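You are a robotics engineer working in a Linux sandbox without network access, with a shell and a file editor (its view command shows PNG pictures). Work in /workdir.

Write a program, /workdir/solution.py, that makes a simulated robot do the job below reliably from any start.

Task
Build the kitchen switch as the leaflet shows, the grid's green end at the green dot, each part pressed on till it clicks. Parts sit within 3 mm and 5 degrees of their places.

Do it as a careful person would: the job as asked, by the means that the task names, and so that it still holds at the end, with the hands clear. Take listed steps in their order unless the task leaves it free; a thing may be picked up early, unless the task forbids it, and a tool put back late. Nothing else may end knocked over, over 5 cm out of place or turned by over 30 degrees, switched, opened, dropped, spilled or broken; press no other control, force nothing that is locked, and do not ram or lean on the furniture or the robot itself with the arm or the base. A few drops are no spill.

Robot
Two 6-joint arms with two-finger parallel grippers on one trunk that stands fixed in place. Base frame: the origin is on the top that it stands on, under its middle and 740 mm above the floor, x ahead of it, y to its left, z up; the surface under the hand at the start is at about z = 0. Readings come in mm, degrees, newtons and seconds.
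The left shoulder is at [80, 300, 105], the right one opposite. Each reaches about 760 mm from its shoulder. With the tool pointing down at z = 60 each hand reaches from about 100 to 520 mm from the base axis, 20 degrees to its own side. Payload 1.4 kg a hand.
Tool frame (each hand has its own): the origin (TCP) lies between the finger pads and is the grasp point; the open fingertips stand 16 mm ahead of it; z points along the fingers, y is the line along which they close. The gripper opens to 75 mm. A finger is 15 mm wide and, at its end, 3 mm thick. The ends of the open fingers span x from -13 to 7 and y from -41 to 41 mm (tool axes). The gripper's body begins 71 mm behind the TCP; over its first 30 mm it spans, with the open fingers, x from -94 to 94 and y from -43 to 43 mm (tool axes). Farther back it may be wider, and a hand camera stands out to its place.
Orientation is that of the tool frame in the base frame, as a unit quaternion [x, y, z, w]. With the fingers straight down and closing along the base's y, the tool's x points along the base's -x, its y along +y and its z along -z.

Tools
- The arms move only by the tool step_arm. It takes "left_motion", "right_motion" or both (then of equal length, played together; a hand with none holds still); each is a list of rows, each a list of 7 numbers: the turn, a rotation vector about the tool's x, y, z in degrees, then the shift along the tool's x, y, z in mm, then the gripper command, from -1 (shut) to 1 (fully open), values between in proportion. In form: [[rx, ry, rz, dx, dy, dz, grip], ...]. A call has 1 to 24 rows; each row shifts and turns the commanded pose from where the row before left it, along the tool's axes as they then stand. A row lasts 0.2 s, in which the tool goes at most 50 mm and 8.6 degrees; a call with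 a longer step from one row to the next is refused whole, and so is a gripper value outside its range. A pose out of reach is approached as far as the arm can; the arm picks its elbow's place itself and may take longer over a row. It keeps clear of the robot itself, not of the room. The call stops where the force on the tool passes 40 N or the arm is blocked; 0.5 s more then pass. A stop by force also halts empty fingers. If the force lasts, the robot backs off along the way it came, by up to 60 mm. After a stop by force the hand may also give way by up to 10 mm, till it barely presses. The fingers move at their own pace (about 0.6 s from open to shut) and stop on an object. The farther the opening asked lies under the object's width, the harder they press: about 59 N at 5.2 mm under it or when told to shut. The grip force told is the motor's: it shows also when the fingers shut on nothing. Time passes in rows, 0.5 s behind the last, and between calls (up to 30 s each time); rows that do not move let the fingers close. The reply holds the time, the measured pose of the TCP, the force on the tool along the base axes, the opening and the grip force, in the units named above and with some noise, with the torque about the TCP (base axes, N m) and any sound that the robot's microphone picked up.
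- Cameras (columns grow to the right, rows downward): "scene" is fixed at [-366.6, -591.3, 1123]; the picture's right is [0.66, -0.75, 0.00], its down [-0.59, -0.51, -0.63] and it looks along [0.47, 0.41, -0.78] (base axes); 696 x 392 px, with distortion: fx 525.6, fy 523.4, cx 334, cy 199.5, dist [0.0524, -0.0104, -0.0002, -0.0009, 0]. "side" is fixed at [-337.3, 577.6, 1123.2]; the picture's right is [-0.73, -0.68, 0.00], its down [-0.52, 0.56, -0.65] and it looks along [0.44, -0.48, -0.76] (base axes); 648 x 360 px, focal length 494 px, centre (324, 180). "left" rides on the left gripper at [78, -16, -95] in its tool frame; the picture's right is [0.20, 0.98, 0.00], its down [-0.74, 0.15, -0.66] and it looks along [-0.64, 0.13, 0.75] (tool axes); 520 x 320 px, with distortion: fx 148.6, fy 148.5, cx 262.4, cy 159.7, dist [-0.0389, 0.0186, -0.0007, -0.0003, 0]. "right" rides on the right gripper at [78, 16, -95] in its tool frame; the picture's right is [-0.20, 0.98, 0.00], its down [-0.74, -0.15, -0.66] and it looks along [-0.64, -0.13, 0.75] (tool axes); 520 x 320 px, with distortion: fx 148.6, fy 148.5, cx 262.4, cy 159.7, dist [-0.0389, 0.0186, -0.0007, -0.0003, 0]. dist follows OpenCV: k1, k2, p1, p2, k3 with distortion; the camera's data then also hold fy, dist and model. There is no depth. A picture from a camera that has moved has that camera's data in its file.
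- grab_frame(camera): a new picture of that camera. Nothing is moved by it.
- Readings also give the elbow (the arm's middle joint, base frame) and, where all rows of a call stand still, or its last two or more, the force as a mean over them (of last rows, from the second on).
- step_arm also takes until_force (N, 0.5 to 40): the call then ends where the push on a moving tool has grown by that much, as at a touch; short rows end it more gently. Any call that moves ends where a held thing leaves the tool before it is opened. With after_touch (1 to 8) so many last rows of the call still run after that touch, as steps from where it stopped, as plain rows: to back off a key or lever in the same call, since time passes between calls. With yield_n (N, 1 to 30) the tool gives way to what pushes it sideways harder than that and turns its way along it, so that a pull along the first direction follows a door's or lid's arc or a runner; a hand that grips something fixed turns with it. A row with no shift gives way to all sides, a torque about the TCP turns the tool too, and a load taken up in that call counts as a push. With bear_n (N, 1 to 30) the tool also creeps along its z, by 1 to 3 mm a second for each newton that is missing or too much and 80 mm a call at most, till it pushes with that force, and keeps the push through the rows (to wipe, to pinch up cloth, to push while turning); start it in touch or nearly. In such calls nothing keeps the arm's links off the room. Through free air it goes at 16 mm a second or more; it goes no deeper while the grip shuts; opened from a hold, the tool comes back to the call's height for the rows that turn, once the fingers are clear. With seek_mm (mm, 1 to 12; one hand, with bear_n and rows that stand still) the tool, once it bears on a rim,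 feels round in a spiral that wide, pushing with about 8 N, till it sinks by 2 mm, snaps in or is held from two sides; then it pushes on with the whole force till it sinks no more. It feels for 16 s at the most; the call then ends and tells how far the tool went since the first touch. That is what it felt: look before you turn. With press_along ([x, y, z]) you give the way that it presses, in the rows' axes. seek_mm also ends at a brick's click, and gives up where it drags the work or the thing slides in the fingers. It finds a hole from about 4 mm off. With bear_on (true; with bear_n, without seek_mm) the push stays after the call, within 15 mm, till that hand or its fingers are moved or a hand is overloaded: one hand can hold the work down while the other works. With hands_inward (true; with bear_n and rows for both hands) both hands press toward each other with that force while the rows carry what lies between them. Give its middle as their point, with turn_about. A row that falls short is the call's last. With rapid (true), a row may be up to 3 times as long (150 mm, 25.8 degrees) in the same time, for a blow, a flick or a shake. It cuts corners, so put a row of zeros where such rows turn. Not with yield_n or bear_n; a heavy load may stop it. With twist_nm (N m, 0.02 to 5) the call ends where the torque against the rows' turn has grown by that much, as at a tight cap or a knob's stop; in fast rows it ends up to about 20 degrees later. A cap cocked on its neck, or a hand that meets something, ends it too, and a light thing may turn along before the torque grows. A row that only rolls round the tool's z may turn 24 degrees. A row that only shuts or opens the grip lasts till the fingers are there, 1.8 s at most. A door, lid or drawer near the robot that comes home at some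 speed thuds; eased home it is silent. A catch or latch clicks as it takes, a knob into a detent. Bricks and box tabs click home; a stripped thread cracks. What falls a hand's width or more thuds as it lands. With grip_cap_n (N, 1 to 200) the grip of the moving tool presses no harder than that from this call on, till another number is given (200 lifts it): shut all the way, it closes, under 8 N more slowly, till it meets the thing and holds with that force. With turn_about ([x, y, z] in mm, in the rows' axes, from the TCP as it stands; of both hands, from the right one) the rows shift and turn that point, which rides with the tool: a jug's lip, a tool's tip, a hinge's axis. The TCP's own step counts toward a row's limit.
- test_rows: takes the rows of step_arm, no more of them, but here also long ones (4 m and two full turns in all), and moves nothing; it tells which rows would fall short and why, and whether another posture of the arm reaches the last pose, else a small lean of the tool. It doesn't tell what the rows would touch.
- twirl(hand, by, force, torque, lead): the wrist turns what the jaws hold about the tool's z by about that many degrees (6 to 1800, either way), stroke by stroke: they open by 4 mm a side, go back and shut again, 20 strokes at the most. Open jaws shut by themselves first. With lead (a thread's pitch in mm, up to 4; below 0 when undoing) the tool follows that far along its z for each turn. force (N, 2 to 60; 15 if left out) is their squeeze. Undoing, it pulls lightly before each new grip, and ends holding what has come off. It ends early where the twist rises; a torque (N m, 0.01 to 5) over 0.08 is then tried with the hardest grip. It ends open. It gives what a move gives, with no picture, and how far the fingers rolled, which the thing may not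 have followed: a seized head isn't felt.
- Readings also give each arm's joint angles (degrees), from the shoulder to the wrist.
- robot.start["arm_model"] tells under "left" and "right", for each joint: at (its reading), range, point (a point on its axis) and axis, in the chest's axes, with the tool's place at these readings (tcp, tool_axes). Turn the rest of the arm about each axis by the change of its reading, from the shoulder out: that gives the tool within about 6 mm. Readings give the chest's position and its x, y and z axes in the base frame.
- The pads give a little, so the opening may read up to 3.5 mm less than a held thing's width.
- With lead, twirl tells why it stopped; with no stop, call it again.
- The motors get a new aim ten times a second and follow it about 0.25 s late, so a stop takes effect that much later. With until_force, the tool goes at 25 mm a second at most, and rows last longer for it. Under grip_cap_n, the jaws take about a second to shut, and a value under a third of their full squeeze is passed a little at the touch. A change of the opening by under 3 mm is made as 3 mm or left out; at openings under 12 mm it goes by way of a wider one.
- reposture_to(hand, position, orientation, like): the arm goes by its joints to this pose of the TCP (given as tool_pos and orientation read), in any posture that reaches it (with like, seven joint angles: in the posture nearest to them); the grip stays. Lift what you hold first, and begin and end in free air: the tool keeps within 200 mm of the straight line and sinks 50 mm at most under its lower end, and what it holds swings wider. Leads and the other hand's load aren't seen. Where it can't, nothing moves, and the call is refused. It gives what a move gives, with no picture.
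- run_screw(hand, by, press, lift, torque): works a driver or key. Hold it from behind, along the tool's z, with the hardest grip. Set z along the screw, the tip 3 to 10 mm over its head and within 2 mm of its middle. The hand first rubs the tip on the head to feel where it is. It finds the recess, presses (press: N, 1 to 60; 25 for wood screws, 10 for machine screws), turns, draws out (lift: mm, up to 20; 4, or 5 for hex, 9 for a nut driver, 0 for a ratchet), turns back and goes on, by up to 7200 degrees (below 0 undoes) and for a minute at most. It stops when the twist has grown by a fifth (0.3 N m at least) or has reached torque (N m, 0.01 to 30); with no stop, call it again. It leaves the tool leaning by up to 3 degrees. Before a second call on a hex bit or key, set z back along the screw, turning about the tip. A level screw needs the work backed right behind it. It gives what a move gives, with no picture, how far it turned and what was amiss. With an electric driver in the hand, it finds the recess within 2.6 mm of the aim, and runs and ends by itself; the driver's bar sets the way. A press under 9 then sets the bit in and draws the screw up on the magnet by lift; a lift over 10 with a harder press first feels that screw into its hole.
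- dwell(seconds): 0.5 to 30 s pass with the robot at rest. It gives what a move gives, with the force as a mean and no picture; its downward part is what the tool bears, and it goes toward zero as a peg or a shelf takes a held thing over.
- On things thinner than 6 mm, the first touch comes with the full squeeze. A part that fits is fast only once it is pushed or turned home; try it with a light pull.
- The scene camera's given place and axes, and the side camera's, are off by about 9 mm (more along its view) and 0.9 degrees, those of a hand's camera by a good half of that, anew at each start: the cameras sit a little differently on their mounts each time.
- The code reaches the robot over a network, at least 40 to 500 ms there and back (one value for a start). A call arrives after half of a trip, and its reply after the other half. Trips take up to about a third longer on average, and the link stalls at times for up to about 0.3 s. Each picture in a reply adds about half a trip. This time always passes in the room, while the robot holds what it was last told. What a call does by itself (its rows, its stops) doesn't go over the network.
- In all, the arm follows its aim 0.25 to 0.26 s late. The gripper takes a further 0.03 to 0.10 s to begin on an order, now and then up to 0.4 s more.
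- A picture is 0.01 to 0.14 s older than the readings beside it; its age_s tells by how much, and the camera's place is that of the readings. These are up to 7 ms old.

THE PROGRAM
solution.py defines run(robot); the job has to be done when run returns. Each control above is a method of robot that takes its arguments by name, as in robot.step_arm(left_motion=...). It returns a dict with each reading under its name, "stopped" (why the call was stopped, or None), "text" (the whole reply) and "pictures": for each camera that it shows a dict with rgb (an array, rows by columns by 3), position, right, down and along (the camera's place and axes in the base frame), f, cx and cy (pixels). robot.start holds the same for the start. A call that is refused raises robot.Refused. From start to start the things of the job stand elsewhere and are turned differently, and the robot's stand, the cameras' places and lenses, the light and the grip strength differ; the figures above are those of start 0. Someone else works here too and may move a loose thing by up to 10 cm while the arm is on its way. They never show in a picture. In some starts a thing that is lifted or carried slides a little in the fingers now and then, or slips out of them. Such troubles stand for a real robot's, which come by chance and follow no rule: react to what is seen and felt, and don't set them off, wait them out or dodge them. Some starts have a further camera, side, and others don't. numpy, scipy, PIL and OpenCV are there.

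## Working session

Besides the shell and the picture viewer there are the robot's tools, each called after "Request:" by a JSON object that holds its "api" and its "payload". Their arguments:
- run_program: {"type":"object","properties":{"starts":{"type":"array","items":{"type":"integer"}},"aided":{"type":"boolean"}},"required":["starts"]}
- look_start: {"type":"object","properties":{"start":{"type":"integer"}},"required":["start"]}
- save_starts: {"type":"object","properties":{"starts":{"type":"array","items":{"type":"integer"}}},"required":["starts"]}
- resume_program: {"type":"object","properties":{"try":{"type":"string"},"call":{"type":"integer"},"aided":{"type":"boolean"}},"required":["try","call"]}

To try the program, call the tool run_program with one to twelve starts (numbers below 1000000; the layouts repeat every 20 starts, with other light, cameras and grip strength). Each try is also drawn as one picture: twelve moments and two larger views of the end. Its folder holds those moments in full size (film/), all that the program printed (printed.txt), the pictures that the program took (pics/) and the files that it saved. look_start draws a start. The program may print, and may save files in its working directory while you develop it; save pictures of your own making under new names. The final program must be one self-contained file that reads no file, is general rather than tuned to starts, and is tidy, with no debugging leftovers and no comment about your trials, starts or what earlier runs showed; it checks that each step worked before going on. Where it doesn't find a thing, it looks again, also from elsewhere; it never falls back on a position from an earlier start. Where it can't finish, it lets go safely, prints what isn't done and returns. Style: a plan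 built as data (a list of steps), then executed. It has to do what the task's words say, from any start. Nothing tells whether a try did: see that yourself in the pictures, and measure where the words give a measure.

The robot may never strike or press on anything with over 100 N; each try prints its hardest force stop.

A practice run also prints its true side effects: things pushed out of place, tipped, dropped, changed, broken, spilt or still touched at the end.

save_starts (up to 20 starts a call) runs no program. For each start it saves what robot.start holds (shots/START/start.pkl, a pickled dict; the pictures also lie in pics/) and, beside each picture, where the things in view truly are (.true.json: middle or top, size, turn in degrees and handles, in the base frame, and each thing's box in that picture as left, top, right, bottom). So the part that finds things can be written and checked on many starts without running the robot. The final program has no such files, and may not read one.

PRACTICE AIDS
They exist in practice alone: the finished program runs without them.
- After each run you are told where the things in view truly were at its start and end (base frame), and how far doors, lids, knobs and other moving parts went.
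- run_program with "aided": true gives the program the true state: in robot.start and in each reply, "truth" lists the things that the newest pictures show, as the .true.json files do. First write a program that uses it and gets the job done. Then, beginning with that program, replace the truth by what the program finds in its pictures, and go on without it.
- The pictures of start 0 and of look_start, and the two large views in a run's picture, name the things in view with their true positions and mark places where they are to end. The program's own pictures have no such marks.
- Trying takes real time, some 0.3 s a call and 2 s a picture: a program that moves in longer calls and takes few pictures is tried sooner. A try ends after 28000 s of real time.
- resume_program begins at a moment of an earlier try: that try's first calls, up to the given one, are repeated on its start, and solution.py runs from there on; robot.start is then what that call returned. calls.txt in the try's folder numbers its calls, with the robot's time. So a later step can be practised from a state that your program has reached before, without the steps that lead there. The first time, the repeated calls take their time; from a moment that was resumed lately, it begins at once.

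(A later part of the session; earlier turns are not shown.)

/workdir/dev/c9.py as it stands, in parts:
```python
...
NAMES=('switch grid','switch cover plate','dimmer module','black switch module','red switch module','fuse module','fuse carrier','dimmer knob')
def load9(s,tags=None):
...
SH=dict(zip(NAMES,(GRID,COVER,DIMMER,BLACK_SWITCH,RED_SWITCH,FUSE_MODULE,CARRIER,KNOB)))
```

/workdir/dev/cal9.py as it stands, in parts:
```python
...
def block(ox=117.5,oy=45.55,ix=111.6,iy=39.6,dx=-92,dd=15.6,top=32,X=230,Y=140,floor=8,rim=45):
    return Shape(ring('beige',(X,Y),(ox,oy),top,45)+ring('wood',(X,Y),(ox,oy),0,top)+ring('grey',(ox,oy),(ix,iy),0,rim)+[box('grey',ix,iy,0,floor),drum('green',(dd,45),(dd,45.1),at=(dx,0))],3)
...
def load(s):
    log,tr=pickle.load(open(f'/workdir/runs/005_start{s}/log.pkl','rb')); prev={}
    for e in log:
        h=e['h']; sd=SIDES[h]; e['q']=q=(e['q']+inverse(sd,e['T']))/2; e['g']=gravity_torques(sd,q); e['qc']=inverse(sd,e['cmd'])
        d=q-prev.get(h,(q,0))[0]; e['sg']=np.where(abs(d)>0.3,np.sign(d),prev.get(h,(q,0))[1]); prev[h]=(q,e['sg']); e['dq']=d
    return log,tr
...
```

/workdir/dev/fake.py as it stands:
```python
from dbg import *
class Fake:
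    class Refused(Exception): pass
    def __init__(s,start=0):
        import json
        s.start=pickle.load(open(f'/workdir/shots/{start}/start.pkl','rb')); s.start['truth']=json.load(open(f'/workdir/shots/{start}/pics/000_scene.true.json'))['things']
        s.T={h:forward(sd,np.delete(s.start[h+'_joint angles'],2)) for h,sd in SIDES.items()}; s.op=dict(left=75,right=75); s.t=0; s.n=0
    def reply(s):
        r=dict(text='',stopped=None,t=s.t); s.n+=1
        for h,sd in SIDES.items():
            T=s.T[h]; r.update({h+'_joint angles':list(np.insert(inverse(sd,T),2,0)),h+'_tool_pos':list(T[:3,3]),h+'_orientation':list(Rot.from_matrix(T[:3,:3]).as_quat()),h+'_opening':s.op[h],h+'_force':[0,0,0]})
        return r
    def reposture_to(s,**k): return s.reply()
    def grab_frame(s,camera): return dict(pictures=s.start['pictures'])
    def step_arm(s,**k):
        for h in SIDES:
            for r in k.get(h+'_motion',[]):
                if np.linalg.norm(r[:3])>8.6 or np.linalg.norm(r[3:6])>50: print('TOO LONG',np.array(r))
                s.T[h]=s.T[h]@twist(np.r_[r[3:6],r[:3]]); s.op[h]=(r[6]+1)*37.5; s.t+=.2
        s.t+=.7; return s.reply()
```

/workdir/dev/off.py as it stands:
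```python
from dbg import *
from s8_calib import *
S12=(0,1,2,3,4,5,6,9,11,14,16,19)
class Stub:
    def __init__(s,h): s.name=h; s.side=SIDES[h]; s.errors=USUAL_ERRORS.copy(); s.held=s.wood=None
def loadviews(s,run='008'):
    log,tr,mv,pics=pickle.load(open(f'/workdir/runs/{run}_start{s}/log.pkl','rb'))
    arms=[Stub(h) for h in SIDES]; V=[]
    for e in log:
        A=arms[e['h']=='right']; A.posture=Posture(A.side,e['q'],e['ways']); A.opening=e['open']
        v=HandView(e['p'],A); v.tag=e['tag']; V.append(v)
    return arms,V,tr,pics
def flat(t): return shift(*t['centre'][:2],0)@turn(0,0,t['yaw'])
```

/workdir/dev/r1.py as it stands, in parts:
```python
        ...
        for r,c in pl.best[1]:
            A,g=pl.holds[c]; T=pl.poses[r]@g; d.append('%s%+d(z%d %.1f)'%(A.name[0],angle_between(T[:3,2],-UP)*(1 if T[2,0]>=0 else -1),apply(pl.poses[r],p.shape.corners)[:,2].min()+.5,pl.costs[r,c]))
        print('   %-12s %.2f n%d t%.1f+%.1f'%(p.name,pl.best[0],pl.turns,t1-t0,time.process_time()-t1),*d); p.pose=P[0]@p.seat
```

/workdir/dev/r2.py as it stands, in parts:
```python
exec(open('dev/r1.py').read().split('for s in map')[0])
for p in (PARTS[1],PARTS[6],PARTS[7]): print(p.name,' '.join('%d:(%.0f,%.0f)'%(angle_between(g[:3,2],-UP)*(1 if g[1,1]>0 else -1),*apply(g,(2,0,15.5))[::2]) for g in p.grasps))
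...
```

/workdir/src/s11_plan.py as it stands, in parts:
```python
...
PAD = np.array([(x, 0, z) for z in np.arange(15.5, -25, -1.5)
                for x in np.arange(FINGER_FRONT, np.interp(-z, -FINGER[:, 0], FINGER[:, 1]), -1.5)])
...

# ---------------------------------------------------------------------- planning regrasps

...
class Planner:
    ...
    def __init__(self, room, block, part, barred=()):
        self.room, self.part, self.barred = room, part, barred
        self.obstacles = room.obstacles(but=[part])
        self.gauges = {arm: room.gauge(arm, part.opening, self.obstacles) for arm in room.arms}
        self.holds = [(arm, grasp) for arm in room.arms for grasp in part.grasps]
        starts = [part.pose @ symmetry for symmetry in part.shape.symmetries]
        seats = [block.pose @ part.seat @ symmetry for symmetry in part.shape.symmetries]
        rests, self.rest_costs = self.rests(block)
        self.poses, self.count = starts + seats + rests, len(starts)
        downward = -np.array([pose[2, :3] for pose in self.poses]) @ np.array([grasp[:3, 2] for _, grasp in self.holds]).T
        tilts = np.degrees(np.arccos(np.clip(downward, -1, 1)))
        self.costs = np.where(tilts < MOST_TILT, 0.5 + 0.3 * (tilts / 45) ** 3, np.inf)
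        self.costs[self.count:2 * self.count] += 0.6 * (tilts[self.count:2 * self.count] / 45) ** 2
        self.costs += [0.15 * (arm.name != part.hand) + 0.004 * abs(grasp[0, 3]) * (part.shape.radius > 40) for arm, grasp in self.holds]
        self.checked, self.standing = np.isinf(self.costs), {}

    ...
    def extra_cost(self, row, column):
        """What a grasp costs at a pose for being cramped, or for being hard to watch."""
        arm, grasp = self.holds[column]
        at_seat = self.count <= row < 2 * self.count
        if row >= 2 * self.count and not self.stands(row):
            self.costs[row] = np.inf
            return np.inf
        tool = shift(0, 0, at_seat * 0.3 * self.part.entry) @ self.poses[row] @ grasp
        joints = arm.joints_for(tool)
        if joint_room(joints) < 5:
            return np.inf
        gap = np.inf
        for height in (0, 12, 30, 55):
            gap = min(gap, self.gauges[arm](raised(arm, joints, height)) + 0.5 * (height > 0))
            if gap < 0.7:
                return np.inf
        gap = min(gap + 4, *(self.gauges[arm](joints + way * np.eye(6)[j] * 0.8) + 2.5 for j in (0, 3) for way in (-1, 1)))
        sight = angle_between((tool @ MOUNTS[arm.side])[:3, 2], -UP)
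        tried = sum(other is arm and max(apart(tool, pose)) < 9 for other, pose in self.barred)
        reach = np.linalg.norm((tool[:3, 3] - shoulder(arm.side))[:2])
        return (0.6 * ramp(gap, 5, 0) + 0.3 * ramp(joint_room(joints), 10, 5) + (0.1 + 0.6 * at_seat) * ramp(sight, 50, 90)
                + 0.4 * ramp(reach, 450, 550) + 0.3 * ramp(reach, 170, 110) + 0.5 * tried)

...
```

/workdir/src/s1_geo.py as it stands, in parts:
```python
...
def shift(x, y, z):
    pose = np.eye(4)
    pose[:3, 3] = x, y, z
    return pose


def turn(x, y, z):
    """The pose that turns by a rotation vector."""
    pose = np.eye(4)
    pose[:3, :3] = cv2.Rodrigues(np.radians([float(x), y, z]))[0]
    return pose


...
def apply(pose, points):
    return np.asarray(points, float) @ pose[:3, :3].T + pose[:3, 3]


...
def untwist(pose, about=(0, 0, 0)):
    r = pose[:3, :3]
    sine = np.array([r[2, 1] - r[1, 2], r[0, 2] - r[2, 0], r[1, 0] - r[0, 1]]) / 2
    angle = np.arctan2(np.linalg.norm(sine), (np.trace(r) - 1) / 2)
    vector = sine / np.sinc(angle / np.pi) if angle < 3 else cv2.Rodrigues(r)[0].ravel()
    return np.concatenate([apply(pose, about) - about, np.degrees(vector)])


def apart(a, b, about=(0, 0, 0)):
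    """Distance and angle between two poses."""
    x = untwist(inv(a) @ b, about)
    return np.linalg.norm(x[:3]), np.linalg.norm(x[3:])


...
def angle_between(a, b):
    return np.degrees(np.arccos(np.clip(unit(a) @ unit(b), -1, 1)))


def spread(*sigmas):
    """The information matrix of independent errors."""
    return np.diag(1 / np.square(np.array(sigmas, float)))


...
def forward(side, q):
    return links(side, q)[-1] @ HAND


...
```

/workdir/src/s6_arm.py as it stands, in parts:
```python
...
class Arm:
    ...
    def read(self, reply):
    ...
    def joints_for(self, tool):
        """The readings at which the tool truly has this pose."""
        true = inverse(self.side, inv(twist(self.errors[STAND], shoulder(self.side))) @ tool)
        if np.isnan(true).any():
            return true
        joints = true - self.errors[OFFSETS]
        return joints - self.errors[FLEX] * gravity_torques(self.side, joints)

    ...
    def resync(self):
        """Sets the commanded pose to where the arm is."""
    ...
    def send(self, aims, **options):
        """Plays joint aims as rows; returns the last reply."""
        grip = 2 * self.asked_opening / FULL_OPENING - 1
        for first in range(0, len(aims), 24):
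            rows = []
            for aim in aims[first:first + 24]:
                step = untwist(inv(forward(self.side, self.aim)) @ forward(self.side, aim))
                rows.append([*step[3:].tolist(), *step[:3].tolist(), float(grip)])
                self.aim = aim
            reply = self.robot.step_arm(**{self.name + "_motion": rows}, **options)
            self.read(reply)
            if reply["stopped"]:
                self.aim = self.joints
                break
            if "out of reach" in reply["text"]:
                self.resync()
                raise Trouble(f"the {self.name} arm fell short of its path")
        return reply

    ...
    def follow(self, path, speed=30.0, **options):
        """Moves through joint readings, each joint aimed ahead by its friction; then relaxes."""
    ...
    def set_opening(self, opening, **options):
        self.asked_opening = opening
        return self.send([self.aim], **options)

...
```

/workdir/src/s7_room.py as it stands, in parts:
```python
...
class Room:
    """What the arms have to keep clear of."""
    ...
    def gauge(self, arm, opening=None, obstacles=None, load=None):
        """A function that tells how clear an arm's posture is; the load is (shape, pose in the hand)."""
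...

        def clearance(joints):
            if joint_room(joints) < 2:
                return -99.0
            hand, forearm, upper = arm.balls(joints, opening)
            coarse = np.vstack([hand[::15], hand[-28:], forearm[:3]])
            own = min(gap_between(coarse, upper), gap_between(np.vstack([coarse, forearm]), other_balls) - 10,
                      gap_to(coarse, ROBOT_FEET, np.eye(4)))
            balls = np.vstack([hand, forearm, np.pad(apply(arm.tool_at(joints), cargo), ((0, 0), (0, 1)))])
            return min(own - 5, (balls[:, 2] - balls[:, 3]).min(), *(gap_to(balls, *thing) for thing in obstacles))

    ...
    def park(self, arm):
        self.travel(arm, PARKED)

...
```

View /workdir/start0/pics/000_scene.png

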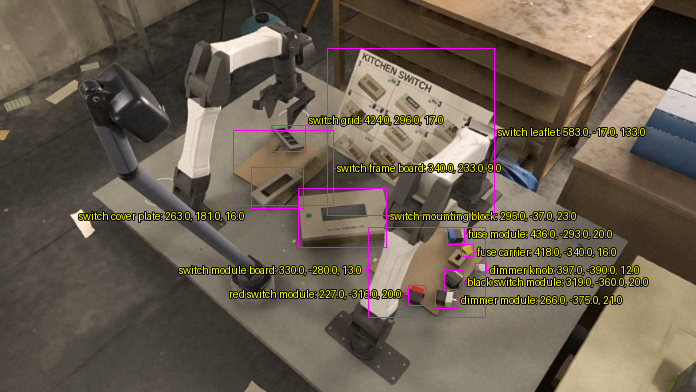

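```bash
cd /workdir; python3 - <<'E'
import json
for s in (3,4,13):
    T=json.load(open(f'shots/{s}/pics/000_scene.true.json'))
    if s==3: print(T.keys())
    for t in T['things']:
        if s==3: print({k:v for k,v in t.items() if k!='box'})
E
cat dev/p1.py; ls runs | head -80
```

```text
dict_keys(['time_s', 'things'])
{'name': 'switch mounting block', 'centre': [244.0, 11.0, 23.0], 'size': [230.0, 140.0, 45.0], 'yaw': 180.0, 'tilt': 0, 'foot_top_z': [0.0, 45.0]}
{'name': 'switch grid', 'centre': [343.0, 311.0, 18.0], 'size': [127.0, 48.0, 13.0], 'yaw': -73.0, 'tilt': 3, 'foot_top_z': [9.0, 28.0]}
{'name': 'dimmer module', 'centre': [378.0, -324.0, 21.0], 'size': [23.0, 38.0, 48.0], 'yaw': 11.0, 'tilt': 87, 'foot_top_z': [8.0, 34.0]}
{'name': 'black switch module', 'centre': [289.0, -254.0, 20.0], 'size': [23.0, 38.0, 40.0], 'yaw': 172.0, 'tilt': 87, 'foot_top_z': [8.0, 33.0]}
{'name': 'red switch module', 'centre': [254.0, -197.0, 20.0], 'size': [23.0, 38.0, 40.0], 'yaw': -69.0, 'tilt': 87, 'foot_top_z': [8.0, 33.0]}
{'name': 'fuse module', 'centre': [317.0, -321.0, 20.0], 'size': [23.0, 38.0, 37.0], 'yaw': -18.0, 'tilt': 87, 'foot_top_z': [8.0, 33.0]}
{'name': 'switch cover plate', 'centre': [191.0, 242.0, 16.0], 'size': [146.0, 58.0, 14.0], 'yaw': 54.0, 'tilt': 0, 'foot_top_z': [9.0, 23.0]}
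{'name': 'fuse carrier', 'centre': [280.0, -158.0, 16.0], 'size': [15.0, 24.0, 23.0], 'yaw': -86.0, 'tilt': 77, 'foot_top_z': [6.0, 26.0]}
{'name': 'dimmer knob', 'centre': [226.0, -142.0, 17.0], 'size': [21.0, 21.0, 16.0], 'yaw': -17.0, 'tilt': 0, 'foot_top_z': [9.0, 25.0]}
{'name': 'switch frame board', 'centre': [292.0, 269.0, 9.0], 'size': [200.0, 220.0, 17.0], 'yaw': -94.0, 'tilt': 0, 'foot_top_z': [0.0, 17.0]}
{'name': 'switch module board', 'centre': [288.0, -237.0, 13.0], 'size': [200.0, 220.0, 25.0], 'yaw': -87.0, 'tilt': 0, 'foot_top_z': [0.0, 25.0]}
{'name': 'switch leaflet', 'centre': [548.0, 11.0, 133.0], 'size': [420.0, 193.0, 265.0], 'yaw': -92.0, 'tilt': 0, 'foot_top_z': [0.0, 265.0]}
from c9 import *
src=open('dev/brd.py').read(); exec(src[src.index('def fitdims'):src.index("if __name__")])
def module(kind,hx=23,hy=32,hz=12,fy=38,ft=1.5,bx=20.5,by=29,bz=-25,cz=-20,cx=16,cy=25,rx=19,ry=26,rz=15,sd=6,sz=23,sc=20,se=3,ux=10.6,uy=18.4):
    paint={'dimmer':'white','black':'black','red':'red','fuse':'blue'}[kind]
    S=[loft('dark',(cx,cy,bz),(bx,by,cz),(bx,by,0)),box(paint,hx,fy,0,ft)]
    S+=ring(paint,(hx,hy),(ux,uy),ft,hz) if kind=='fuse' else [box(paint,hx,hy,ft,hz)]
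    if kind=='dimmer': S+=[drum('metal',(sd,hz),(sd,sc),(se,sz),sides=16)]
    elif kind!='fuse': S+=[box(paint,rx,ry,hz,rz)]
    return Shape(S,1.5,2)
def carrier(x=15,y=24,z=8,bx=10,by=18,bz=-15,cz=-12,cx=7,cy=15): return Shape([box('yellow',x,y,0,z),loft('yellow',(cx,cy,bz),(bx,by,cz),(bx,by,0))],1.2,2)
def knob(d0=21,d1=21,h=16): return Shape([drum('white',(d0,0),(d1,h),sides=24)],1.5,24)
def grid(X=127,Y=48,t=8,sx=111,sy=39,sz=-5,p=24,wx=21,wy=29.5,g0=-62,g1=-50,gy=36):
    e=1.5*p+wx/2
    S=ring('grey',(X,Y),(2*e,wy),0,t)+ring('grey',(sx,sy),(2*e,wy),sz,0)+[box('grey',p-wx,wy,sz,t,(k*p,0)) for k in(-1,0,1)]
    return Shape(S+[box('green',g1-g0,gy,t,t+.1,((g0+g1)/2,0))],2.5)
def cover(X=146,Y=58,h=14,ux=96,uy=33,t=11,ix=140,iy=52):
    return Shape(ring('white',(X,Y),(ux,uy),t,h)+ring('white',(X,Y),(ix,iy),0,t),2.5,2)
from functools import partial
MK=dict(zip(NAMES,(grid,cover,*[partial(module,k) for k in('dimmer','black','red','fuse')],carrier,knob)))
if __name__=='__main__':
  for s in map(int,sys.argv[1:]):
    arms,V,tr,P=load9(s,NAMES); out={}
    for n in NAMES:
        sh=MK[n](); W=[v for v in V if v.tag==n]; t=tr[n]; c=t['c']
        R=turn(0,t['tilt'],0) if t['tilt']>50 else np.eye(4)
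        F=[]
        for R in ([turn(0,t['tilt'],0),turn(0,180-t['tilt'],0)] if t['tilt']>50 else [turn(0,0,a)@turn(0,t['tilt'],0)@turn(0,0,-a) for a in((0,90,180,270) if t['tilt']>3 else (0,))]):
          for y in (t['yaw'],t['yaw']+180) if t['tilt']<50 else range(0,360,30):
            T=shift(*c)@turn(0,0,y)@R@shift(*-sh.middle); F.append(Fit(sh,T,W,spread(3,3,3,15,15,15),(10,6)))
        f=max(F,key=lambda f:f.score); f=Fit(sh,f.pose,W,spread(3,3,3,15,15,15),NEAR); out[n]=f.pose
        print(s,n[:12],'%.2f'%f.score,apply(f.pose,sh.middle)-c,t['tilt'],'%.0f'%angle_between(f.pose[:3,2],UP),end='|') if f.score<.33 or np.linalg.norm(apply(f.pose,sh.middle)-c)>2.5 else 0
    print(); pickle.dump(out,open(f'dev/p1_{s}.pkl','wb'))
002_start0
003_start0
004_start0
004_start17
004_start8
005_start0
005_start12
005_start17
005_start8
006_start17
007_start0
007_start8
008_start0
008_start1
008_start11
008_start14
008_start16
008_start19
008_start2
008_start3
008_start4
008_start5
008_start6
008_start9
009_start1
009_start10
009_start13
009_start15
009_start3
009_start4
009_start7
009_start8
```

```bash
cd /workdir; python3 - <<'E'
import sys;sys.path[:0]=['dev']
from off import *
log,tr,mv,pics=pickle.load(open('runs/008_start0/log.pkl','rb'))
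print(len(mv),type(mv[0])); m=mv[3]
print(m if not isinstance(m,dict) else {k:v for k,v in m.items()})
E
cat dev/collect2.py; ls runs/007_start0 runs/006_start17; sed -n 1,6p runs/009_start1/calls.txt | cut -c1-300
```

```text
40 <class 'tuple'>
('left', array([38.3 , 16.  , 82.28, 81.08, 89.75, 17.86]), array([ 46.09,  21.1 ,  80.76,  80.11,  84.7 , 103.73]), array([ 46.23,  21.04,  80.83,  79.75,  84.69, 103.71]), array([0.53, 1.11, 0.99, 0.8 , 0.71, 0.82]), array([0.5 , 1.25, 1.05, 0.73, 0.8 , 0.81]))
import sys,pickle,time;sys.path[:0]=['/workdir/src']
from s7_room import *
def run(robot):
    tr={t['name']:t for t in robot.start['truth']}; log=[]; mv=[]
    arms=[Arm(robot,h) for h in SIDES]; room=Room(arms)
    def snap(A,tag):
        log.append(dict(h=A.name,p=robot.grab_frame(camera=A.name)['pictures'][A.name],q=A.joints,ways=A.posture.ways,open=A.opening,tag=tag))
    def go(A,q):
        q0=A.joints
        try: room.travel(A,q,15)
        except Trouble as e: print(e,q0.round(),q.round()); return False
        mv.append((A.name,q0,q,A.joints,A.friction[1].copy(),A.friction[-1].copy())); return True
    for A in arms: A.resync(); room.park(A)
    for A,nm in zip(arms,('switch frame board','switch module board')):
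        for y in (400,250,100):
            T=shift(290,y*A.side,140); T=T@turn(0,0,bearing(T[:3,3]-shoulder(A.side))*.5)@DOWNWARD
            if go(A,A.joints_for(T)): snap(A,'scan')
        for q in room.viewpoints(A,np.r_[tr['switch mounting block']['centre'][:2],45],(160,260),10,38,15):
            if go(A,q): snap(A,'block')
        for q in room.viewpoints(A,np.r_[tr[nm]['centre'][:2],15],(200,260),7,22,15):
            if go(A,q): snap(A,'board')
        A.set_opening(34); snap(A,'open'); A.set_opening(75)
        room.park(A)
    pickle.dump((log,tr,mv,robot.start['pictures']),open('log.pkl','wb')); print(len(log),time.process_time())
runs/006_start17:
calls.txt
film
film.png
log.pkl
pics
printed.txt
solution.py

runs/007_start0:
calls.txt
film
film.png
log.pkl
pics
printed.txt
solution.py
1 0.9 s reposture_to
2 4.3 s step_arm
3 5.4 s reposture_to
4 8.8 s step_arm
5 9.2 s grab_frame
6 9.9 s grab_frame
```

```bash
cd /workdir; python3 - <<'E'
import re
s=open('src/s11_plan.py').read()
a=s.index('PAD = '); b=s.index('# ---------------------------------------------------------------------- planning')
new='''PAD = np.array([(x, 0, z) for z in np.arange(15.5, -13, -1.5)
                for x in np.linspace(FINGER_FRONT, np.interp(-z, -FINGER[:, 0], FINGER[:, 1]), int(21 - z) * 2 // 3 + 1)])
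PAD_PRESSURE = np.interp(PAD[:, 2], (-13, 15.5), (0.1, 1))

Grasp = namedtuple("Grasp", "pose width opening cost")


def side_grasps(width, face, angles, lying=None, places=(0,), cost=0.0, least=0.0):
    """Grasps that pinch a part across its y, on a face (half its length, lowest z, highest z).

    An angle leans the hand from above toward the part's x. The fingertips stay inside the
    face's far edge and, where the hand leans much, above the x given as `lying`.
    """
    half, low, high = face
    tips = np.stack(np.meshgrid(np.arange(-half - 4, half + 4, 0.5), [0], np.arange(low - 4, high + 4, 0.5)), axis=-1)
    tips, grasps = np.float32(tips.reshape(-1, 1, 3)), []
    for angle, roll in itertools.product(angles, (0, 180)):
        tool = turn(0, angle, 0) @ turn(0, 0, roll) @ DOWNWARD @ shift(-2.4, 0, -15.5)
        x, _, z = np.moveaxis(tips + np.float32(apply(tool, PAD)), -1, 0)
        barred = (z < low + 2) & (np.abs(x) < half + 2) if angle <= 90 else (z > high - 2) & (np.abs(x) < half + 2)
        if lying is not None and 20 < angle < 160:
            barred |= x < lying
        pressure = ((np.abs(x) < half) & (z > low) & (z < high)) * np.float32(PAD_PRESSURE)
        hold = pressure.sum(1)
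        merit = hold * (1 - 0.06 * np.abs((x * pressure).sum(1)) / (hold + 0.1)) * ~barred.any(1)
        if merit.max() > least:
            pose = shift(*tips[merit.argmax(), 0]) @ tool
            grasps += [Grasp(shift(place, 0, 0) @ pose, width, min(width + spare, FULL_OPENING), cost + 0.004 * abs(place) + tight)
                       for place in places for spare, tight in ((16.5, 0), (10, 0.3))]
    return grasps


class Part(Thing):
    """A part of the switch, how it may be held and where it belongs on the block.

    `entry` is how far above its seat it meets what takes it, `rests` are the tilts in which
    it may be put down on the way, each with a cost.
    """

    def __init__(self, name, shape, seat, entry, grasps, tilts, rests, tips, hand):
        super().__init__(name, shape, None, tilts)
        self.seat, self.entry, self.grasps = seat, entry, grasps
        self.rests, self.tips, self.hand, self.fitted = rests, tips, hand, False


def make_parts():
    face = (HEAD[0] / 2, 2.3, HEAD_TOP)
    heads = (side_grasps(HEAD[1], face, (0, 15, 25, 35, 42, 50, 58, 66, 76, 87), -6.5)
             + side_grasps(HEAD[1], face, (58, 72, 87), 3, cost=0.6)
             + side_grasps(28.1, (10.5, -19, -1.5), (95, 115, 135), -5, cost=0.3)
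             + side_grasps(28.1, (10.5, -19, -1.5), (95, 115), 3, cost=0.7))
    plate = side_grasps(48.1, (9, -0.5, 8), (0, 20, -20), None, (0, -25, 25))
    shell = side_grasps(58.4, (9, 1, 13.6), (0, 20, -20), None, (0, -25, 25))
    cap = side_grasps(23.7, (7.2, -0.3, 8.2), (0, 15, 25, 33, 40, 48, 56, 66, 77), -3.5)
    barrel = side_grasps(21.1, (5, 1, 14.6), range(0, 181, 15), -5)
    modules = [Part(name, shape, shift((slot - 1.5) * PITCH, 0, BLOCK_TOP + 8), 24, heads,
                    (87, 0), {0: 0.3, 87: 0.2}, (19, HEAD_TOP + rocker), "right")
               for slot, (name, shape, rocker) in enumerate([("dimmer", DIMMER, 0), ("black switch", BLACK_SWITCH, 2.5),
                                                             ("red switch", RED_SWITCH, 2.5), ("fuse module", FUSE_MODULE, 0)])]
    on_head = shift(0, 0, HEAD_TOP)
    return [Part("grid", GRID, shift(0, 0, BLOCK_TOP), 5, plate, (0,), {0: 0.2}, (36, 8), "left"), *modules,
            Part("cover", COVER, shift(0, 0, BLOCK_TOP), 10, shell, (0,), {0: 0.2}, (42, 13.6), "left"),
            Part("fuse carrier", CARRIER, modules[3].seat @ on_head, 15, cap, (77,), {77: 0.2}, (6, 8.2), "right"),
            Part("knob", KNOB, modules[0].seat @ on_head, 10, barrel, (0, 35, 90), {0: 0.2, 90: 1.5}, (6, 15.6), "right")]


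'''
s=s[:a]+new+s[b:]
s=s.replace('''        self.gauges = {arm: room.gauge(arm, part.opening, self.obstacles) for arm in room.arms}
        self.holds = [(arm, grasp) for arm in room.arms for grasp in part.grasps]
''','''        self.holds = [(arm, grasp) for arm in room.arms for grasp in part.grasps]
        self.gauges = {key: room.gauge(*key, self.obstacles) for key in {(arm, grasp.opening) for arm, grasp in self.holds}}
''')
s=s.replace("np.array([grasp[:3, 2] for _, grasp in self.holds])","np.array([grasp.pose[:3, 2] for _, grasp in self.holds])")
s=s.replace("[0.15 * (arm.name != part.hand) + 0.004 * abs(grasp[0, 3]) * (part.shape.radius > 40) for arm, grasp in self.holds]","[0.15 * (arm.name != part.hand) + grasp.cost / 2 for arm, grasp in self.holds]")
s=s.replace("self.poses[row] @ grasp\n","self.poses[row] @ grasp.pose\n")
s=s.replace("        gap = np.inf\n        for height","        gap, clearance = np.inf, self.gauges[arm, grasp.opening]\n        for height").replace("self.gauges[arm](","clearance(")
open('src/s11_plan.py','w').write(s)
E
cat > dev/p5.py <<'E'
from c9 import *
from s10_parts import *
for s in map(int,sys.argv[1:]):
    arms,V,tr,P=load9(s,NAMES); X=pickle.load(open(f'dev/p1_{s}.pkl','rb')); print(s,end=' ')
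    for n in NAMES:
        sh=SH[n]; W=[v for v in V if v.tag==n]; t=tr[n]; c=t['c']; F=[]
        for R in ([turn(0,t['tilt'],0),turn(0,180-t['tilt'],0)] if t['tilt']>50 else [turn(0,0,a)@turn(0,t['tilt'],0)@turn(0,0,-a) for a in((0,90,180,270) if t['tilt']>3 else (0,))]):
          for y in (t['yaw'],t['yaw']+180) if t['tilt']<50 and n!='dimmer knob' else range(0,360,30):
            T=shift(*c)@turn(0,0,y)@R@shift(*-sh.middle); F.append(Fit(sh,T,W,spread(3,3,3,15,15,15),(10,6)))
        f=max(F,key=lambda f:f.score); f=Fit(sh,f.pose,W,spread(3,3,3,15,15,15),NEAR); X[n]=f.pose
        print(n.replace('switch ','')[:6],'%.2f t%d/%.0f z%.1f'%(f.score,t['tilt'],angle_between(f.pose[:3,2],UP),apply(f.pose,sh.corners)[:,2].min()),end='|')
    print(); pickle.dump(X,open(f'dev/p1_{s}.pkl','wb'))
E
dev/par dev/p5.py 1 3 4 7 8 10 13
sed -i "s/A,g=pl.holds\[c\]; T=pl.poses\[r\]@g;/A,g=pl.holds[c]; T=pl.poses[r]@g.pose;/" dev/r1.py
python3 - <<'E'
exec(open('dev/r1.py').read().replace('from c9','import sys;sys.path[:0]=["dev"]\nfrom c9').split('for s in map')[0])
for p in (PARTS[0],PARTS[1],PARTS[5],PARTS[6],PARTS[7]): print(p.name,len(p.grasps),' '.join('%d:(%.1f,%.1f)'%(angle_between(g.pose[:3,2],-UP)*(1 if g.pose[1,1]>0 else -1),*apply(g.pose,(2.4,0,15.5))[::2]) for g in p.grasps[::2 if p.shape.radius<40 else 6]))
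E
dev/par dev/r1.py 1 3 4 7 8 10 13
```

```text
1 grid 0.30 t0/0 z8.9|cover  0.41 t0/1 z9.4|dimmer 0.54 t87/87 z10.7|black  0.45 t87/87 z9.5|red mo 0.61 t87/87 z9.7|fuse m 0.50 t87/86 z10.3|fuse c 0.56 t77/79 z10.2|dimmer 0.49 t0/1 z9.8|
3 grid 0.47 t3/2 z9.7|cover  0.67 t0/1 z9.7|dimmer 0.34 t87/86 z10.3|black  0.24 t87/87 z8.9|red mo 0.23 t87/87 z9.1|fuse m 0.40 t87/87 z11.3|fuse c 0.34 t77/79 z10.9|dimmer 0.47 t0/1 z9.8|
4 grid 0.58 t8/8 z0.5|cover  0.55 t0/0 z10.6|dimmer 0.54 t87/86 z10.7|black  0.36 t87/87 z8.7|red mo 0.56 t99/98 z0.8|fuse m 0.36 t87/87 z9.3|fuse c 0.53 t77/79 z9.8|dimmer 0.69 t0/0 z8.3|
7 grid 0.50 t3/2 z9.9|cover  0.42 t0/0 z10.2|dimmer 0.61 t87/87 z10.1|black  0.39 t87/87 z9.7|red mo 0.28 t88/88 z2.2|fuse m 0.46 t87/86 z9.9|fuse c 0.40 t77/78 z9.2|dimmer 0.61 t36/35 z-0.0|
8 grid 0.54 t0/0 z8.9|cover  0.53 t0/1 z9.8|dimmer 0.61 t87/86 z10.4|black  0.47 t87/87 z10.3|red mo 0.64 t87/87 z9.5|fuse m 0.56 t87/86 z9.8|fuse c 0.25 t71/65 z1.0|dimmer 0.77 t0/0 z9.8|
10 grid 0.57 t6/6 z9.1|cover  0.54 t0/1 z9.7|dimmer 0.17 t82/83 z1.9|black  0.55 t87/87 z9.7|red mo 0.42 t87/86 z9.7|fuse m 0.59 t87/87 z10.5|fuse c 0.49 t77/78 z9.8|dimmer 0.63 t0/1 z9.3|
13 grid 0.46 t0/0 z13.2|cover  0.65 t0/0 z10.2|dimmer 0.58 t87/87 z10.8|black  0.42 t87/87 z9.7|red mo 0.36 t87/87 z9.7|fuse m 0.55 t82/82 z0.6|fuse c 0.49 t77/80 z10.3|dimmer 0.63 t90/91 z-0.6|
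parts t 0.803547161
grid 36 0:(-2.0,1.5) 0:(2.0,1.5) 19:(-4.5,3.0) -19:(-0.5,3.0) 19:(0.5,3.0) -19:(4.5,3.0)
dimmer 72 0:(-2.4,4.3) 0:(2.6,4.3) 14:(-4.9,5.3) -14:(0.1,5.3) 25:(-3.4,5.8) -25:(11.6,4.8) 34:(-3.4,6.3) -34:(4.6,6.3) 42:(-3.9,7.3) -42:(-0.4,6.8) 50:(-3.9,9.8) -50:(-3.4,7.3) 57:(-4.4,12.3) -57:(-4.4,7.3) 65:(-4.4,14.3) -65:(-4.9,7.8) 76:(-0.4,16.3) -76:(-5.4,7.8) 87:(4.1,16.3) -87:(-5.9,7.8) 57:(5.1,8.8) -57:(5.1,7.3) 72:(4.6,11.3) -72:(4.1,7.8) 87:(4.1,16.3) -87:(3.6,7.8) 95:(-4.5,-7.5) -95:(-4.0,-21.0) 115:(-3.5,-7.0) -115:(-3.5,-12.5) 135:(-1.0,-6.0) -135:(-2.5,-7.0) 95:(3.5,-7.5) -95:(4.0,-15.0) 115:(4.5,-7.5) -115:(4.5,-12.5)
cover 36 0:(-3.5,3.0) 0:(3.5,3.0) 19:(-6.0,4.5) -19:(-0.5,4.5) 19:(0.5,4.5) -19:(6.0,4.5)
fuse carrier 34 0:(-1.7,1.7) 0:(1.8,1.7) 14:(-3.2,2.7) -14:(-0.2,2.7) 25:(-0.2,3.2) 32:(-0.2,3.7) -32:(9.3,1.2) 39:(-0.7,4.2) -39:(4.3,4.2) 48:(-1.2,5.7) -48:(-0.7,4.7) 56:(-1.2,6.7) -56:(-1.2,4.7) 65:(-1.7,9.2) -65:(-1.7,5.2) 77:(-0.7,10.7) -77:(-2.7,5.2)
knob 48 0:(-1.5,3.0) 0:(1.5,3.0) 14:(-3.5,4.0) -14:(0.0,4.0) 29:(-2.0,5.0) 45:(-2.5,6.5) -45:(-1.0,5.5) 59:(-3.0,8.5) -59:(-3.0,6.0) 75:(-4.0,13.5) -75:(-4.0,6.5) 90:(-3.5,17.5) -90:(-4.5,6.5) 105:(-4.0,9.0) -105:(-4.0,2.5) 119:(-3.0,9.5) -119:(-3.0,7.0) 135:(-1.0,10.0) -135:(-2.5,9.5) -150:(-2.0,10.5) 165:(0.0,11.5) -165:(-3.5,11.5) 180:(1.5,12.0) -180:(-1.5,12.0)
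parts t 0.7902185150000001
start 1
   grid         1.31 n23 t0.3+0.2 l+0(z9 0.6) l+0(z40 0.8)
   dimmer       3.37 n328 t0.3+0.8 r+0(z11 0.5) r+0(z9 0.5) r-45(z9 0.9) r+42(z29 1.3)
   black switch 2.44 n21 t0.3+0.1 r-36(z9 0.8) r+49(z29 1.7)
   red switch   3.13 n145 t0.3+1.5 r-28(z10 0.6) r+57(z45 1.1) r+0(z45 0.5) r+0(z29 0.5)
   fuse module  3.37 n660 t0.3+2.6 r+0(z10 0.5) r+0(z45 0.5) r-51(z45 1.1) r+35(z29 1.0)
   cover        1.16 n14 t0.3+0.2 l+0(z9 0.6) l+0(z45 0.6)
   fuse carrier 3.01 n108 t0.3+0.3 r+2(z10 0.5) r+0(z9 0.5) r-44(z9 0.9) r+32(z52 0.9)
   knob         1.01 n10 t0.3+0.1 r-1(z10 0.5) r+0(z66 0.5)
start 3
   grid         1.31 n27 t0.2+0.3 l-2(z10 0.6) l+0(z40 0.8)
   dimmer       3.61 n202 t0.3+0.5 r+1(z10 0.7) r+0(z45 0.5) r-52(z45 1.1) r+35(z29 1.0)
   black switch 3.58 n359 t0.3+0.8 r+0(z9 0.7) r+0(z45 0.5) r-51(z45 1.1) r+35(z29 1.0)
   red switch   3.66 n989 t0.3+1.8 r+0(z9 0.5) r+0(z45 0.5) r-61(z45 1.6) r+25(z29 0.7)
   fuse module  3.06 n51 t0.3+0.2 r-37(z11 0.8) r+49(z9 0.9) r+0(z9 0.5) r+0(z29 0.5)
   cover        1.16 n14 t0.3+0.2 l+0(z10 0.7) l+0(z45 0.5)
   fuse carrier 4.37 n2482 t0.3+3.1 r+2(z11 0.5) r+0(z9 0.5) r+28(z9 0.6) r-48(z52 2.6)
   knob         1.00 n20 t0.3+0.3 r+0(z10 0.5) r+0(z66 0.5)
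start 4
   grid         1.21 n9 t0.3+0.2 l+7(z0 0.5) l+0(z40 0.7)
   dimmer       3.12 n109 t0.3+0.8 r+28(z11 0.6) r-57(z9 1.2) r+0(z9 0.5) r+0(z29 0.5)
   black switch 4.10 n482 t0.3+1.0 r-7(z9 0.7) r-7(z45 0.7) l-61(z45 1.5) l+24(z29 1.0)
   red switch   3.40 n399 t0.3+1.0 r-50(z1 1.2) r+50(z0 0.9) r+0(z0 0.5) r+0(z29 0.5)
   fuse module  2.45 n29 t0.3+0.3 l-44(z9 1.0) l+41(z29 1.4)
   cover        1.00 n1 t0.3+0.0 l+0(z11 0.5) l+0(z45 0.5)
   fuse carrier 1.94 n8 t0.3+0.1 r-45(z10 0.9) r+32(z52 1.0)
   knob         1.17 n97 t0.3+0.9 r+0(z8 0.7) r+0(z66 0.5)
start 7
   grid         2.55 n94 t0.3+0.5 l-2(z10 0.6) l+0(z0 0.6) l+0(z0 0.5) l+0(z40 0.7)
   dimmer       3.17 n117 t0.3+1.2 r+28(z10 0.6) r-57(z9 1.2) r+0(z9 0.5) r+0(z29 0.5)
   black switch 3.78 n524 t0.3+1.2 r-8(z10 0.7) r-7(z9 0.7) r-44(z9 0.9) r+42(z29 1.3)
   red switch   2.23 n6 t0.3+0.0 r-48(z2 1.0) r+42(z29 1.3)
   fuse module  2.14 n6 t0.3+0.0 r-44(z10 0.9) r+42(z29 1.3)
   cover        1.00 n2 t0.3+0.1 l+0(z10 0.5) l+0(z45 0.5)
   fuse carrier 1.82 n3 t0.3+0.0 r-44(z9 0.9) r+32(z52 0.9)
   knob         2.52 n570 t0.4+0.7 r+25(z0 0.9) r+45(z66 1.6)
parts t 0.78049151
start 8
   grid         1.31 n23 t0.3+0.2 l+0(z9 0.6) l+0(z40 0.8)
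   dimmer       3.40 n136 t0.3+0.9 r+0(z10 0.5) r+0(z9 0.5) r-44(z9 0.9) r+42(z29 1.3)
   black switch 2.98 n102 t0.3+1.2 r+37(z10 0.7) r-49(z9 1.0) r+0(z9 0.5) r+0(z29 0.5)
   red switch   3.39 n467 t0.3+1.2 r+0(z10 0.5) r+0(z9 0.5) r-45(z9 0.9) r+42(z29 1.3)
   fuse module  2.99 n105 t0.3+1.2 r+36(z10 0.7) r-50(z9 1.0) r+0(z9 0.5) r+0(z29 0.5)
   cover        1.04 n4 t0.3+0.0 l+0(z10 0.5) l+0(z45 0.5)
   fuse carrier 3.28 n75 t0.3+0.1 r+25(z1 1.4) r-40(z51 1.9)
   knob         1.01 n18 t0.3+0.1 r+0(z10 0.5) r+0(z66 0.5)
start 10
   grid         2.78 n125 t0.2+0.7 l+6(z9 0.5) l+0(z0 0.5) r+0(z0 0.7) r+0(z40 0.8)
   dimmer       3.65 n453 t0.3+0.8 r-10(z2 0.5) r+0(z45 0.5) r+61(z45 1.3) r-24(z29 1.0)
   black switch 3.21 n89 t0.3+0.7 r+29(z10 0.7) r-57(z9 1.2) r+0(z9 0.5) r+0(z29 0.5)
   red switch   2.98 n115 t0.3+1.3 r+36(z10 0.7) r-50(z9 1.0) r+0(z9 0.5) r+0(z29 0.5)
   fuse module  2.63 n33 t0.3+0.1 r+44(z10 0.8) r-41(z29 1.8)
   cover        3.07 n2498 t0.3+14.2 l+0(z10 0.6) l+0(z0 0.7) r+0(z0 0.9) r+0(z45 0.7)
   fuse carrier 3.37 n437 t0.3+0.9 r+1(z10 0.5) r+0(z9 0.5) r+44(z9 0.8) r-32(z52 1.4)
   knob         1.06 n48 t0.3+0.5 r+0(z9 0.6) r+0(z66 0.5)
start 13
   grid         1.19 n11 t0.3+0.3 l+0(z13 0.5) l+0(z40 0.7)
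   dimmer       3.15 n57 t0.3+0.3 r-44(z11 0.9) r+42(z9 0.7) r-14(z9 0.5) r-14(z29 0.7)
   black switch 3.66 n973 t0.3+2.2 r+0(z10 0.5) r+0(z45 0.5) l-52(z45 1.2) l+35(z29 1.2)
   red switch   3.01 n112 t0.3+1.5 r+37(z10 0.7) r-50(z9 1.0) r+0(z9 0.5) r+0(z29 0.5)
   fuse module  3.92 n1166 t0.3+1.8 r-20(z1 0.5) r+0(z0 0.5) r+44(z0 0.8) r-42(z29 1.8)
   cover        1.07 n4 t0.3+0.1 l+0(z10 0.6) l+0(z45 0.5)
   fuse carrier 3.54 n1273 t0.3+2.7 r-2(z10 0.5) r+0(z45 0.5) l-52(z45 1.3) l+25(z51 1.0)
   knob         3.37 n905 t0.3+5.2 r-30(z0 0.8) r+59(z66 2.5)
```

```bash
cd /workdir
cat > solution.py <<'E'
import os; os.environ['OMP_NUM_THREADS']=os.environ['OPENBLAS_NUM_THREADS']='1'
import sys,pickle,time;sys.path[:0]=['/workdir/src','/workdir/dev']
from s9_survey import *
np.set_printoptions(precision=2,suppress=True,linewidth=170)
def run(robot):
    tr={t['name']:t for t in robot.start['truth']}; L=[]
    arms=[Arm(robot,h) for h in SIDES]; room=Room(arms); rnd=np.random.default_rng(0)
    for A in arms: A.resync(); room.park(A)
    def send(A,aims,tag,**k):
        r=A.send(aims,**k); L.append((tag,A.side,aims[-1],A.joints,np.r_[r[A.name+'_force'],r[A.name+'_wrist_torque']],r['text'])); return r
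    for A in arms:
        q=A.joints
        for i in range(12): send(A,[q+rnd.choice([-1,1],6)*[.25,.5,.45,.4,.4,.3]]*4,'id')
    A=arms[1]; b=tr['switch mounting block']; B=shift(*b['centre'][:2],0)@turn(0,0,b['yaw'])
    p=min((apply(B,(0,k*46,45)) for k in(-1,1)),key=lambda p:-p[0])
    A.set_opening(0)
    T=shift(*p)@shift(0,0,16+35)@turn(0,0,30)@DOWNWARD; q=A.joints_for(T); room.unseen=False
    A.follow([q-[0,12,0,0,0,0],q]); q=A.joints
    for i in range(1,24): send(A,[q+[0,.7*i,0,0,0,0]]*3,'j2')
    A.follow([A.joints-[0,5,0,0,0,0]]); A.follow([q])
    for n in (4,12,30): r=send(A,[A.aim]*3,'bear',bear_n=n); A.resync()
    print(r['text'])
    A.follow([A.joints-[0,5,0,0,0,0]]); A.follow([q])
    r=A.follow([q+[0,14,0,0,0,0]],until_force=5); print(r['text'])
    A.follow([A.joints-[0,10,0,0,0,0]])
    pickle.dump(L,open('log.pkl','wb'))
E
```

```text
(no output)
```

Request:
{"api": "run_program", "payload": {"starts": [0,3], "aided": true}}

```text
start 0: the program crashed; ended at 83 s after 54 calls; force stops 0; side effects: grid block is still touched; picture: runs/010_start0/film.png
truly, at the start (base frame, mm): switch mounting block middle [295.0, -37.0, 23.0], turned -43.0 degrees; switch grid middle [424.0, 296.0, 17.0], turned -108.0 degrees; dimmer module middle [266.0, -375.0, 21.0], turned 112.0 degrees; black switch module middle [319.0, -360.0, 20.0], turned -7.0 degrees; red switch module middle [227.0, -316.0, 20.0], turned -164.0 degrees; fuse module middle [436.0, -293.0, 20.0], turned -44.0 degrees; switch cover plate middle [263.0, 181.0, 16.0], turned -4.0 degrees; fuse carrier middle [418.0, -340.0, 16.0], turned -111.0 degrees; dimmer knob middle [397.0, -390.0, 12.0], turned -150.0 degrees; switch module board middle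 [330.0, -280.0, 13.0], turned -90.0 degrees; switch frame board middle [340.0, 233.0, 9.0], turned -87.0 degrees; switch leaflet middle [583.0, -17.0, 133.0], turned -91.0 degrees
truly, at the end (base frame, mm): switch mounting block middle [295.0, -37.0, 23.0], turned -43.0 degrees; switch grid middle [424.0, 296.0, 17.0], turned -108.0 degrees; dimmer module middle [266.0, -375.0, 21.0], turned 112.0 degrees; black switch module middle [319.0, -360.0, 20.0], turned -7.0 degrees; red switch module middle [227.0, -316.0, 20.0], turned -164.0 degrees; fuse module middle [436.0, -293.0, 20.0], turned -44.0 degrees; switch cover plate middle [263.0, 181.0, 16.0], turned -4.0 degrees; fuse carrier middle [418.0, -340.0, 16.0], turned -111.0 degrees; dimmer knob middle [397.0, -390.0, 12.0], turned -150.0 degrees; switch frame board middle [340.0, 233.0, 9.0], turned -87.0 degrees; switch leaflet middle [583.0, -17.0, 133.0], turned -91.0 degrees; switch module board middle [330.0, -280.0, 13.0], turned -90.0 degrees
Traceback (most recent call last):
  File "solution.py", line 20, in run
    A.follow([A.joints-[0,5,0,0,0,0]]); A.follow([q])
    ~~~~~~~~^^^^^^^^^^^^^^^^^^^^^^^^^^
  File "/workdir/src/s6_arm.py", line 182, in follow
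    reply = self.send(aims + [aims[-1]] * 2 + [rows[-1] + self.slant] * 2, **options)
  File "/workdir/src/s6_arm.py", line 152, in send
    reply = self.robot.step_arm(**{self.name + "_motion": rows}, **options)
Refused: row 1 steps farther than a row can; nothing moved

start 3: the program crashed; ended at 78 s after 54 calls; force stops 0; side effects: grid block is still touched; picture: runs/010_start3/film.png
truly, at the start (base frame, mm): switch mounting block middle [244.0, 11.0, 23.0], turned 180.0 degrees; switch grid middle [343.0, 311.0, 18.0], turned -73.0 degrees; dimmer module middle [378.0, -324.0, 21.0], turned 11.0 degrees; black switch module middle [289.0, -254.0, 20.0], turned 172.0 degrees; red switch module middle [254.0, -197.0, 20.0], turned -69.0 degrees; fuse module middle [317.0, -321.0, 20.0], turned -18.0 degrees; switch cover plate middle [191.0, 242.0, 16.0], turned 54.0 degrees; fuse carrier middle [280.0, -158.0, 16.0], turned -86.0 degrees; dimmer knob middle [226.0, -142.0, 17.0], turned -17.0 degrees; switch frame board middle [292.0, 269.0, 9.0], turned -94.0 degrees; switch module board middle [288.0, -237.0, 13.0], turned -87.0 degrees; switch leaflet middle [548.0, 11.0, 133.0], turned -92.0 degrees
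truly, at the end (base frame, mm): switch mounting block middle [244.0, 11.0, 23.0], turned 180.0 degrees; switch grid middle [343.0, 311.0, 18.0], turned -73.0 degrees; dimmer module middle [378.0, -324.0, 21.0], turned 11.0 degrees; black switch module middle [289.0, -254.0, 20.0], turned 172.0 degrees; red switch module middle [254.0, -197.0, 20.0], turned -69.0 degrees; fuse module middle [317.0, -321.0, 20.0], turned -18.0 degrees; switch cover plate middle [191.0, 242.0, 16.0], turned 54.0 degrees; fuse carrier middle [280.0, -158.0, 16.0], turned -86.0 degrees; dimmer knob middle [226.0, -142.0, 17.0], turned -17.0 degrees; switch frame board middle [292.0, 269.0, 9.0], turned -94.0 degrees; switch module board middle [288.0, -237.0, 13.0], turned -87.0 degrees; switch leaflet middle [548.0, 11.0, 133.0], turned -92.0 degrees
Traceback (most recent call last):
  File "solution.py", line 20, in run
    A.follow([A.joints-[0,5,0,0,0,0]]); A.follow([q])
    ~~~~~~~~^^^^^^^^^^^^^^^^^^^^^^^^^^
  File "/workdir/src/s6_arm.py", line 182, in follow
    reply = self.send(aims + [aims[-1]] * 2 + [rows[-1] + self.slant] * 2, **options)
  File "/workdir/src/s6_arm.py", line 152, in send
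    reply = self.robot.step_arm(**{self.name + "_motion": rows}, **options)
Refused: row 1 steps farther than a row can; nothing moved
```

```bash
cd /workdir; python3 - <<'E'
s=open('src/s6_arm.py').read()
old=s[s.index('        grip = 2 * self.asked_opening'):s.index('            reply = self.robot.step_arm')]
new='''        grip, steps = 2 * self.asked_opening / FULL_OPENING - 1, []
        for before, aim in zip([self.aim, *aims], aims):
            distance, angle = apart(forward(self.side, before), forward(self.side, aim))
            steps += list(np.linspace(before, aim, int(max(distance / 44, angle / 7.5)) + 2)[1:])
        for first in range(0, len(steps), 24):
            rows = []
            for aim in steps[first:first + 24]:
                step = untwist(inv(forward(self.side, self.aim)) @ forward(self.side, aim))
                rows.append([*step[3:].tolist(), *step[:3].tolist(), float(grip)])
                self.aim = aim
'''
open('src/s6_arm.py','w').write(s.replace(old,new))
s=open('solution.py').read().replace("r['text'])); return r","r['text'])); pickle.dump(L,open('log.pkl','wb')); return r")
open('solution.py','w').write(s)
E
```

```text
(no output)
```

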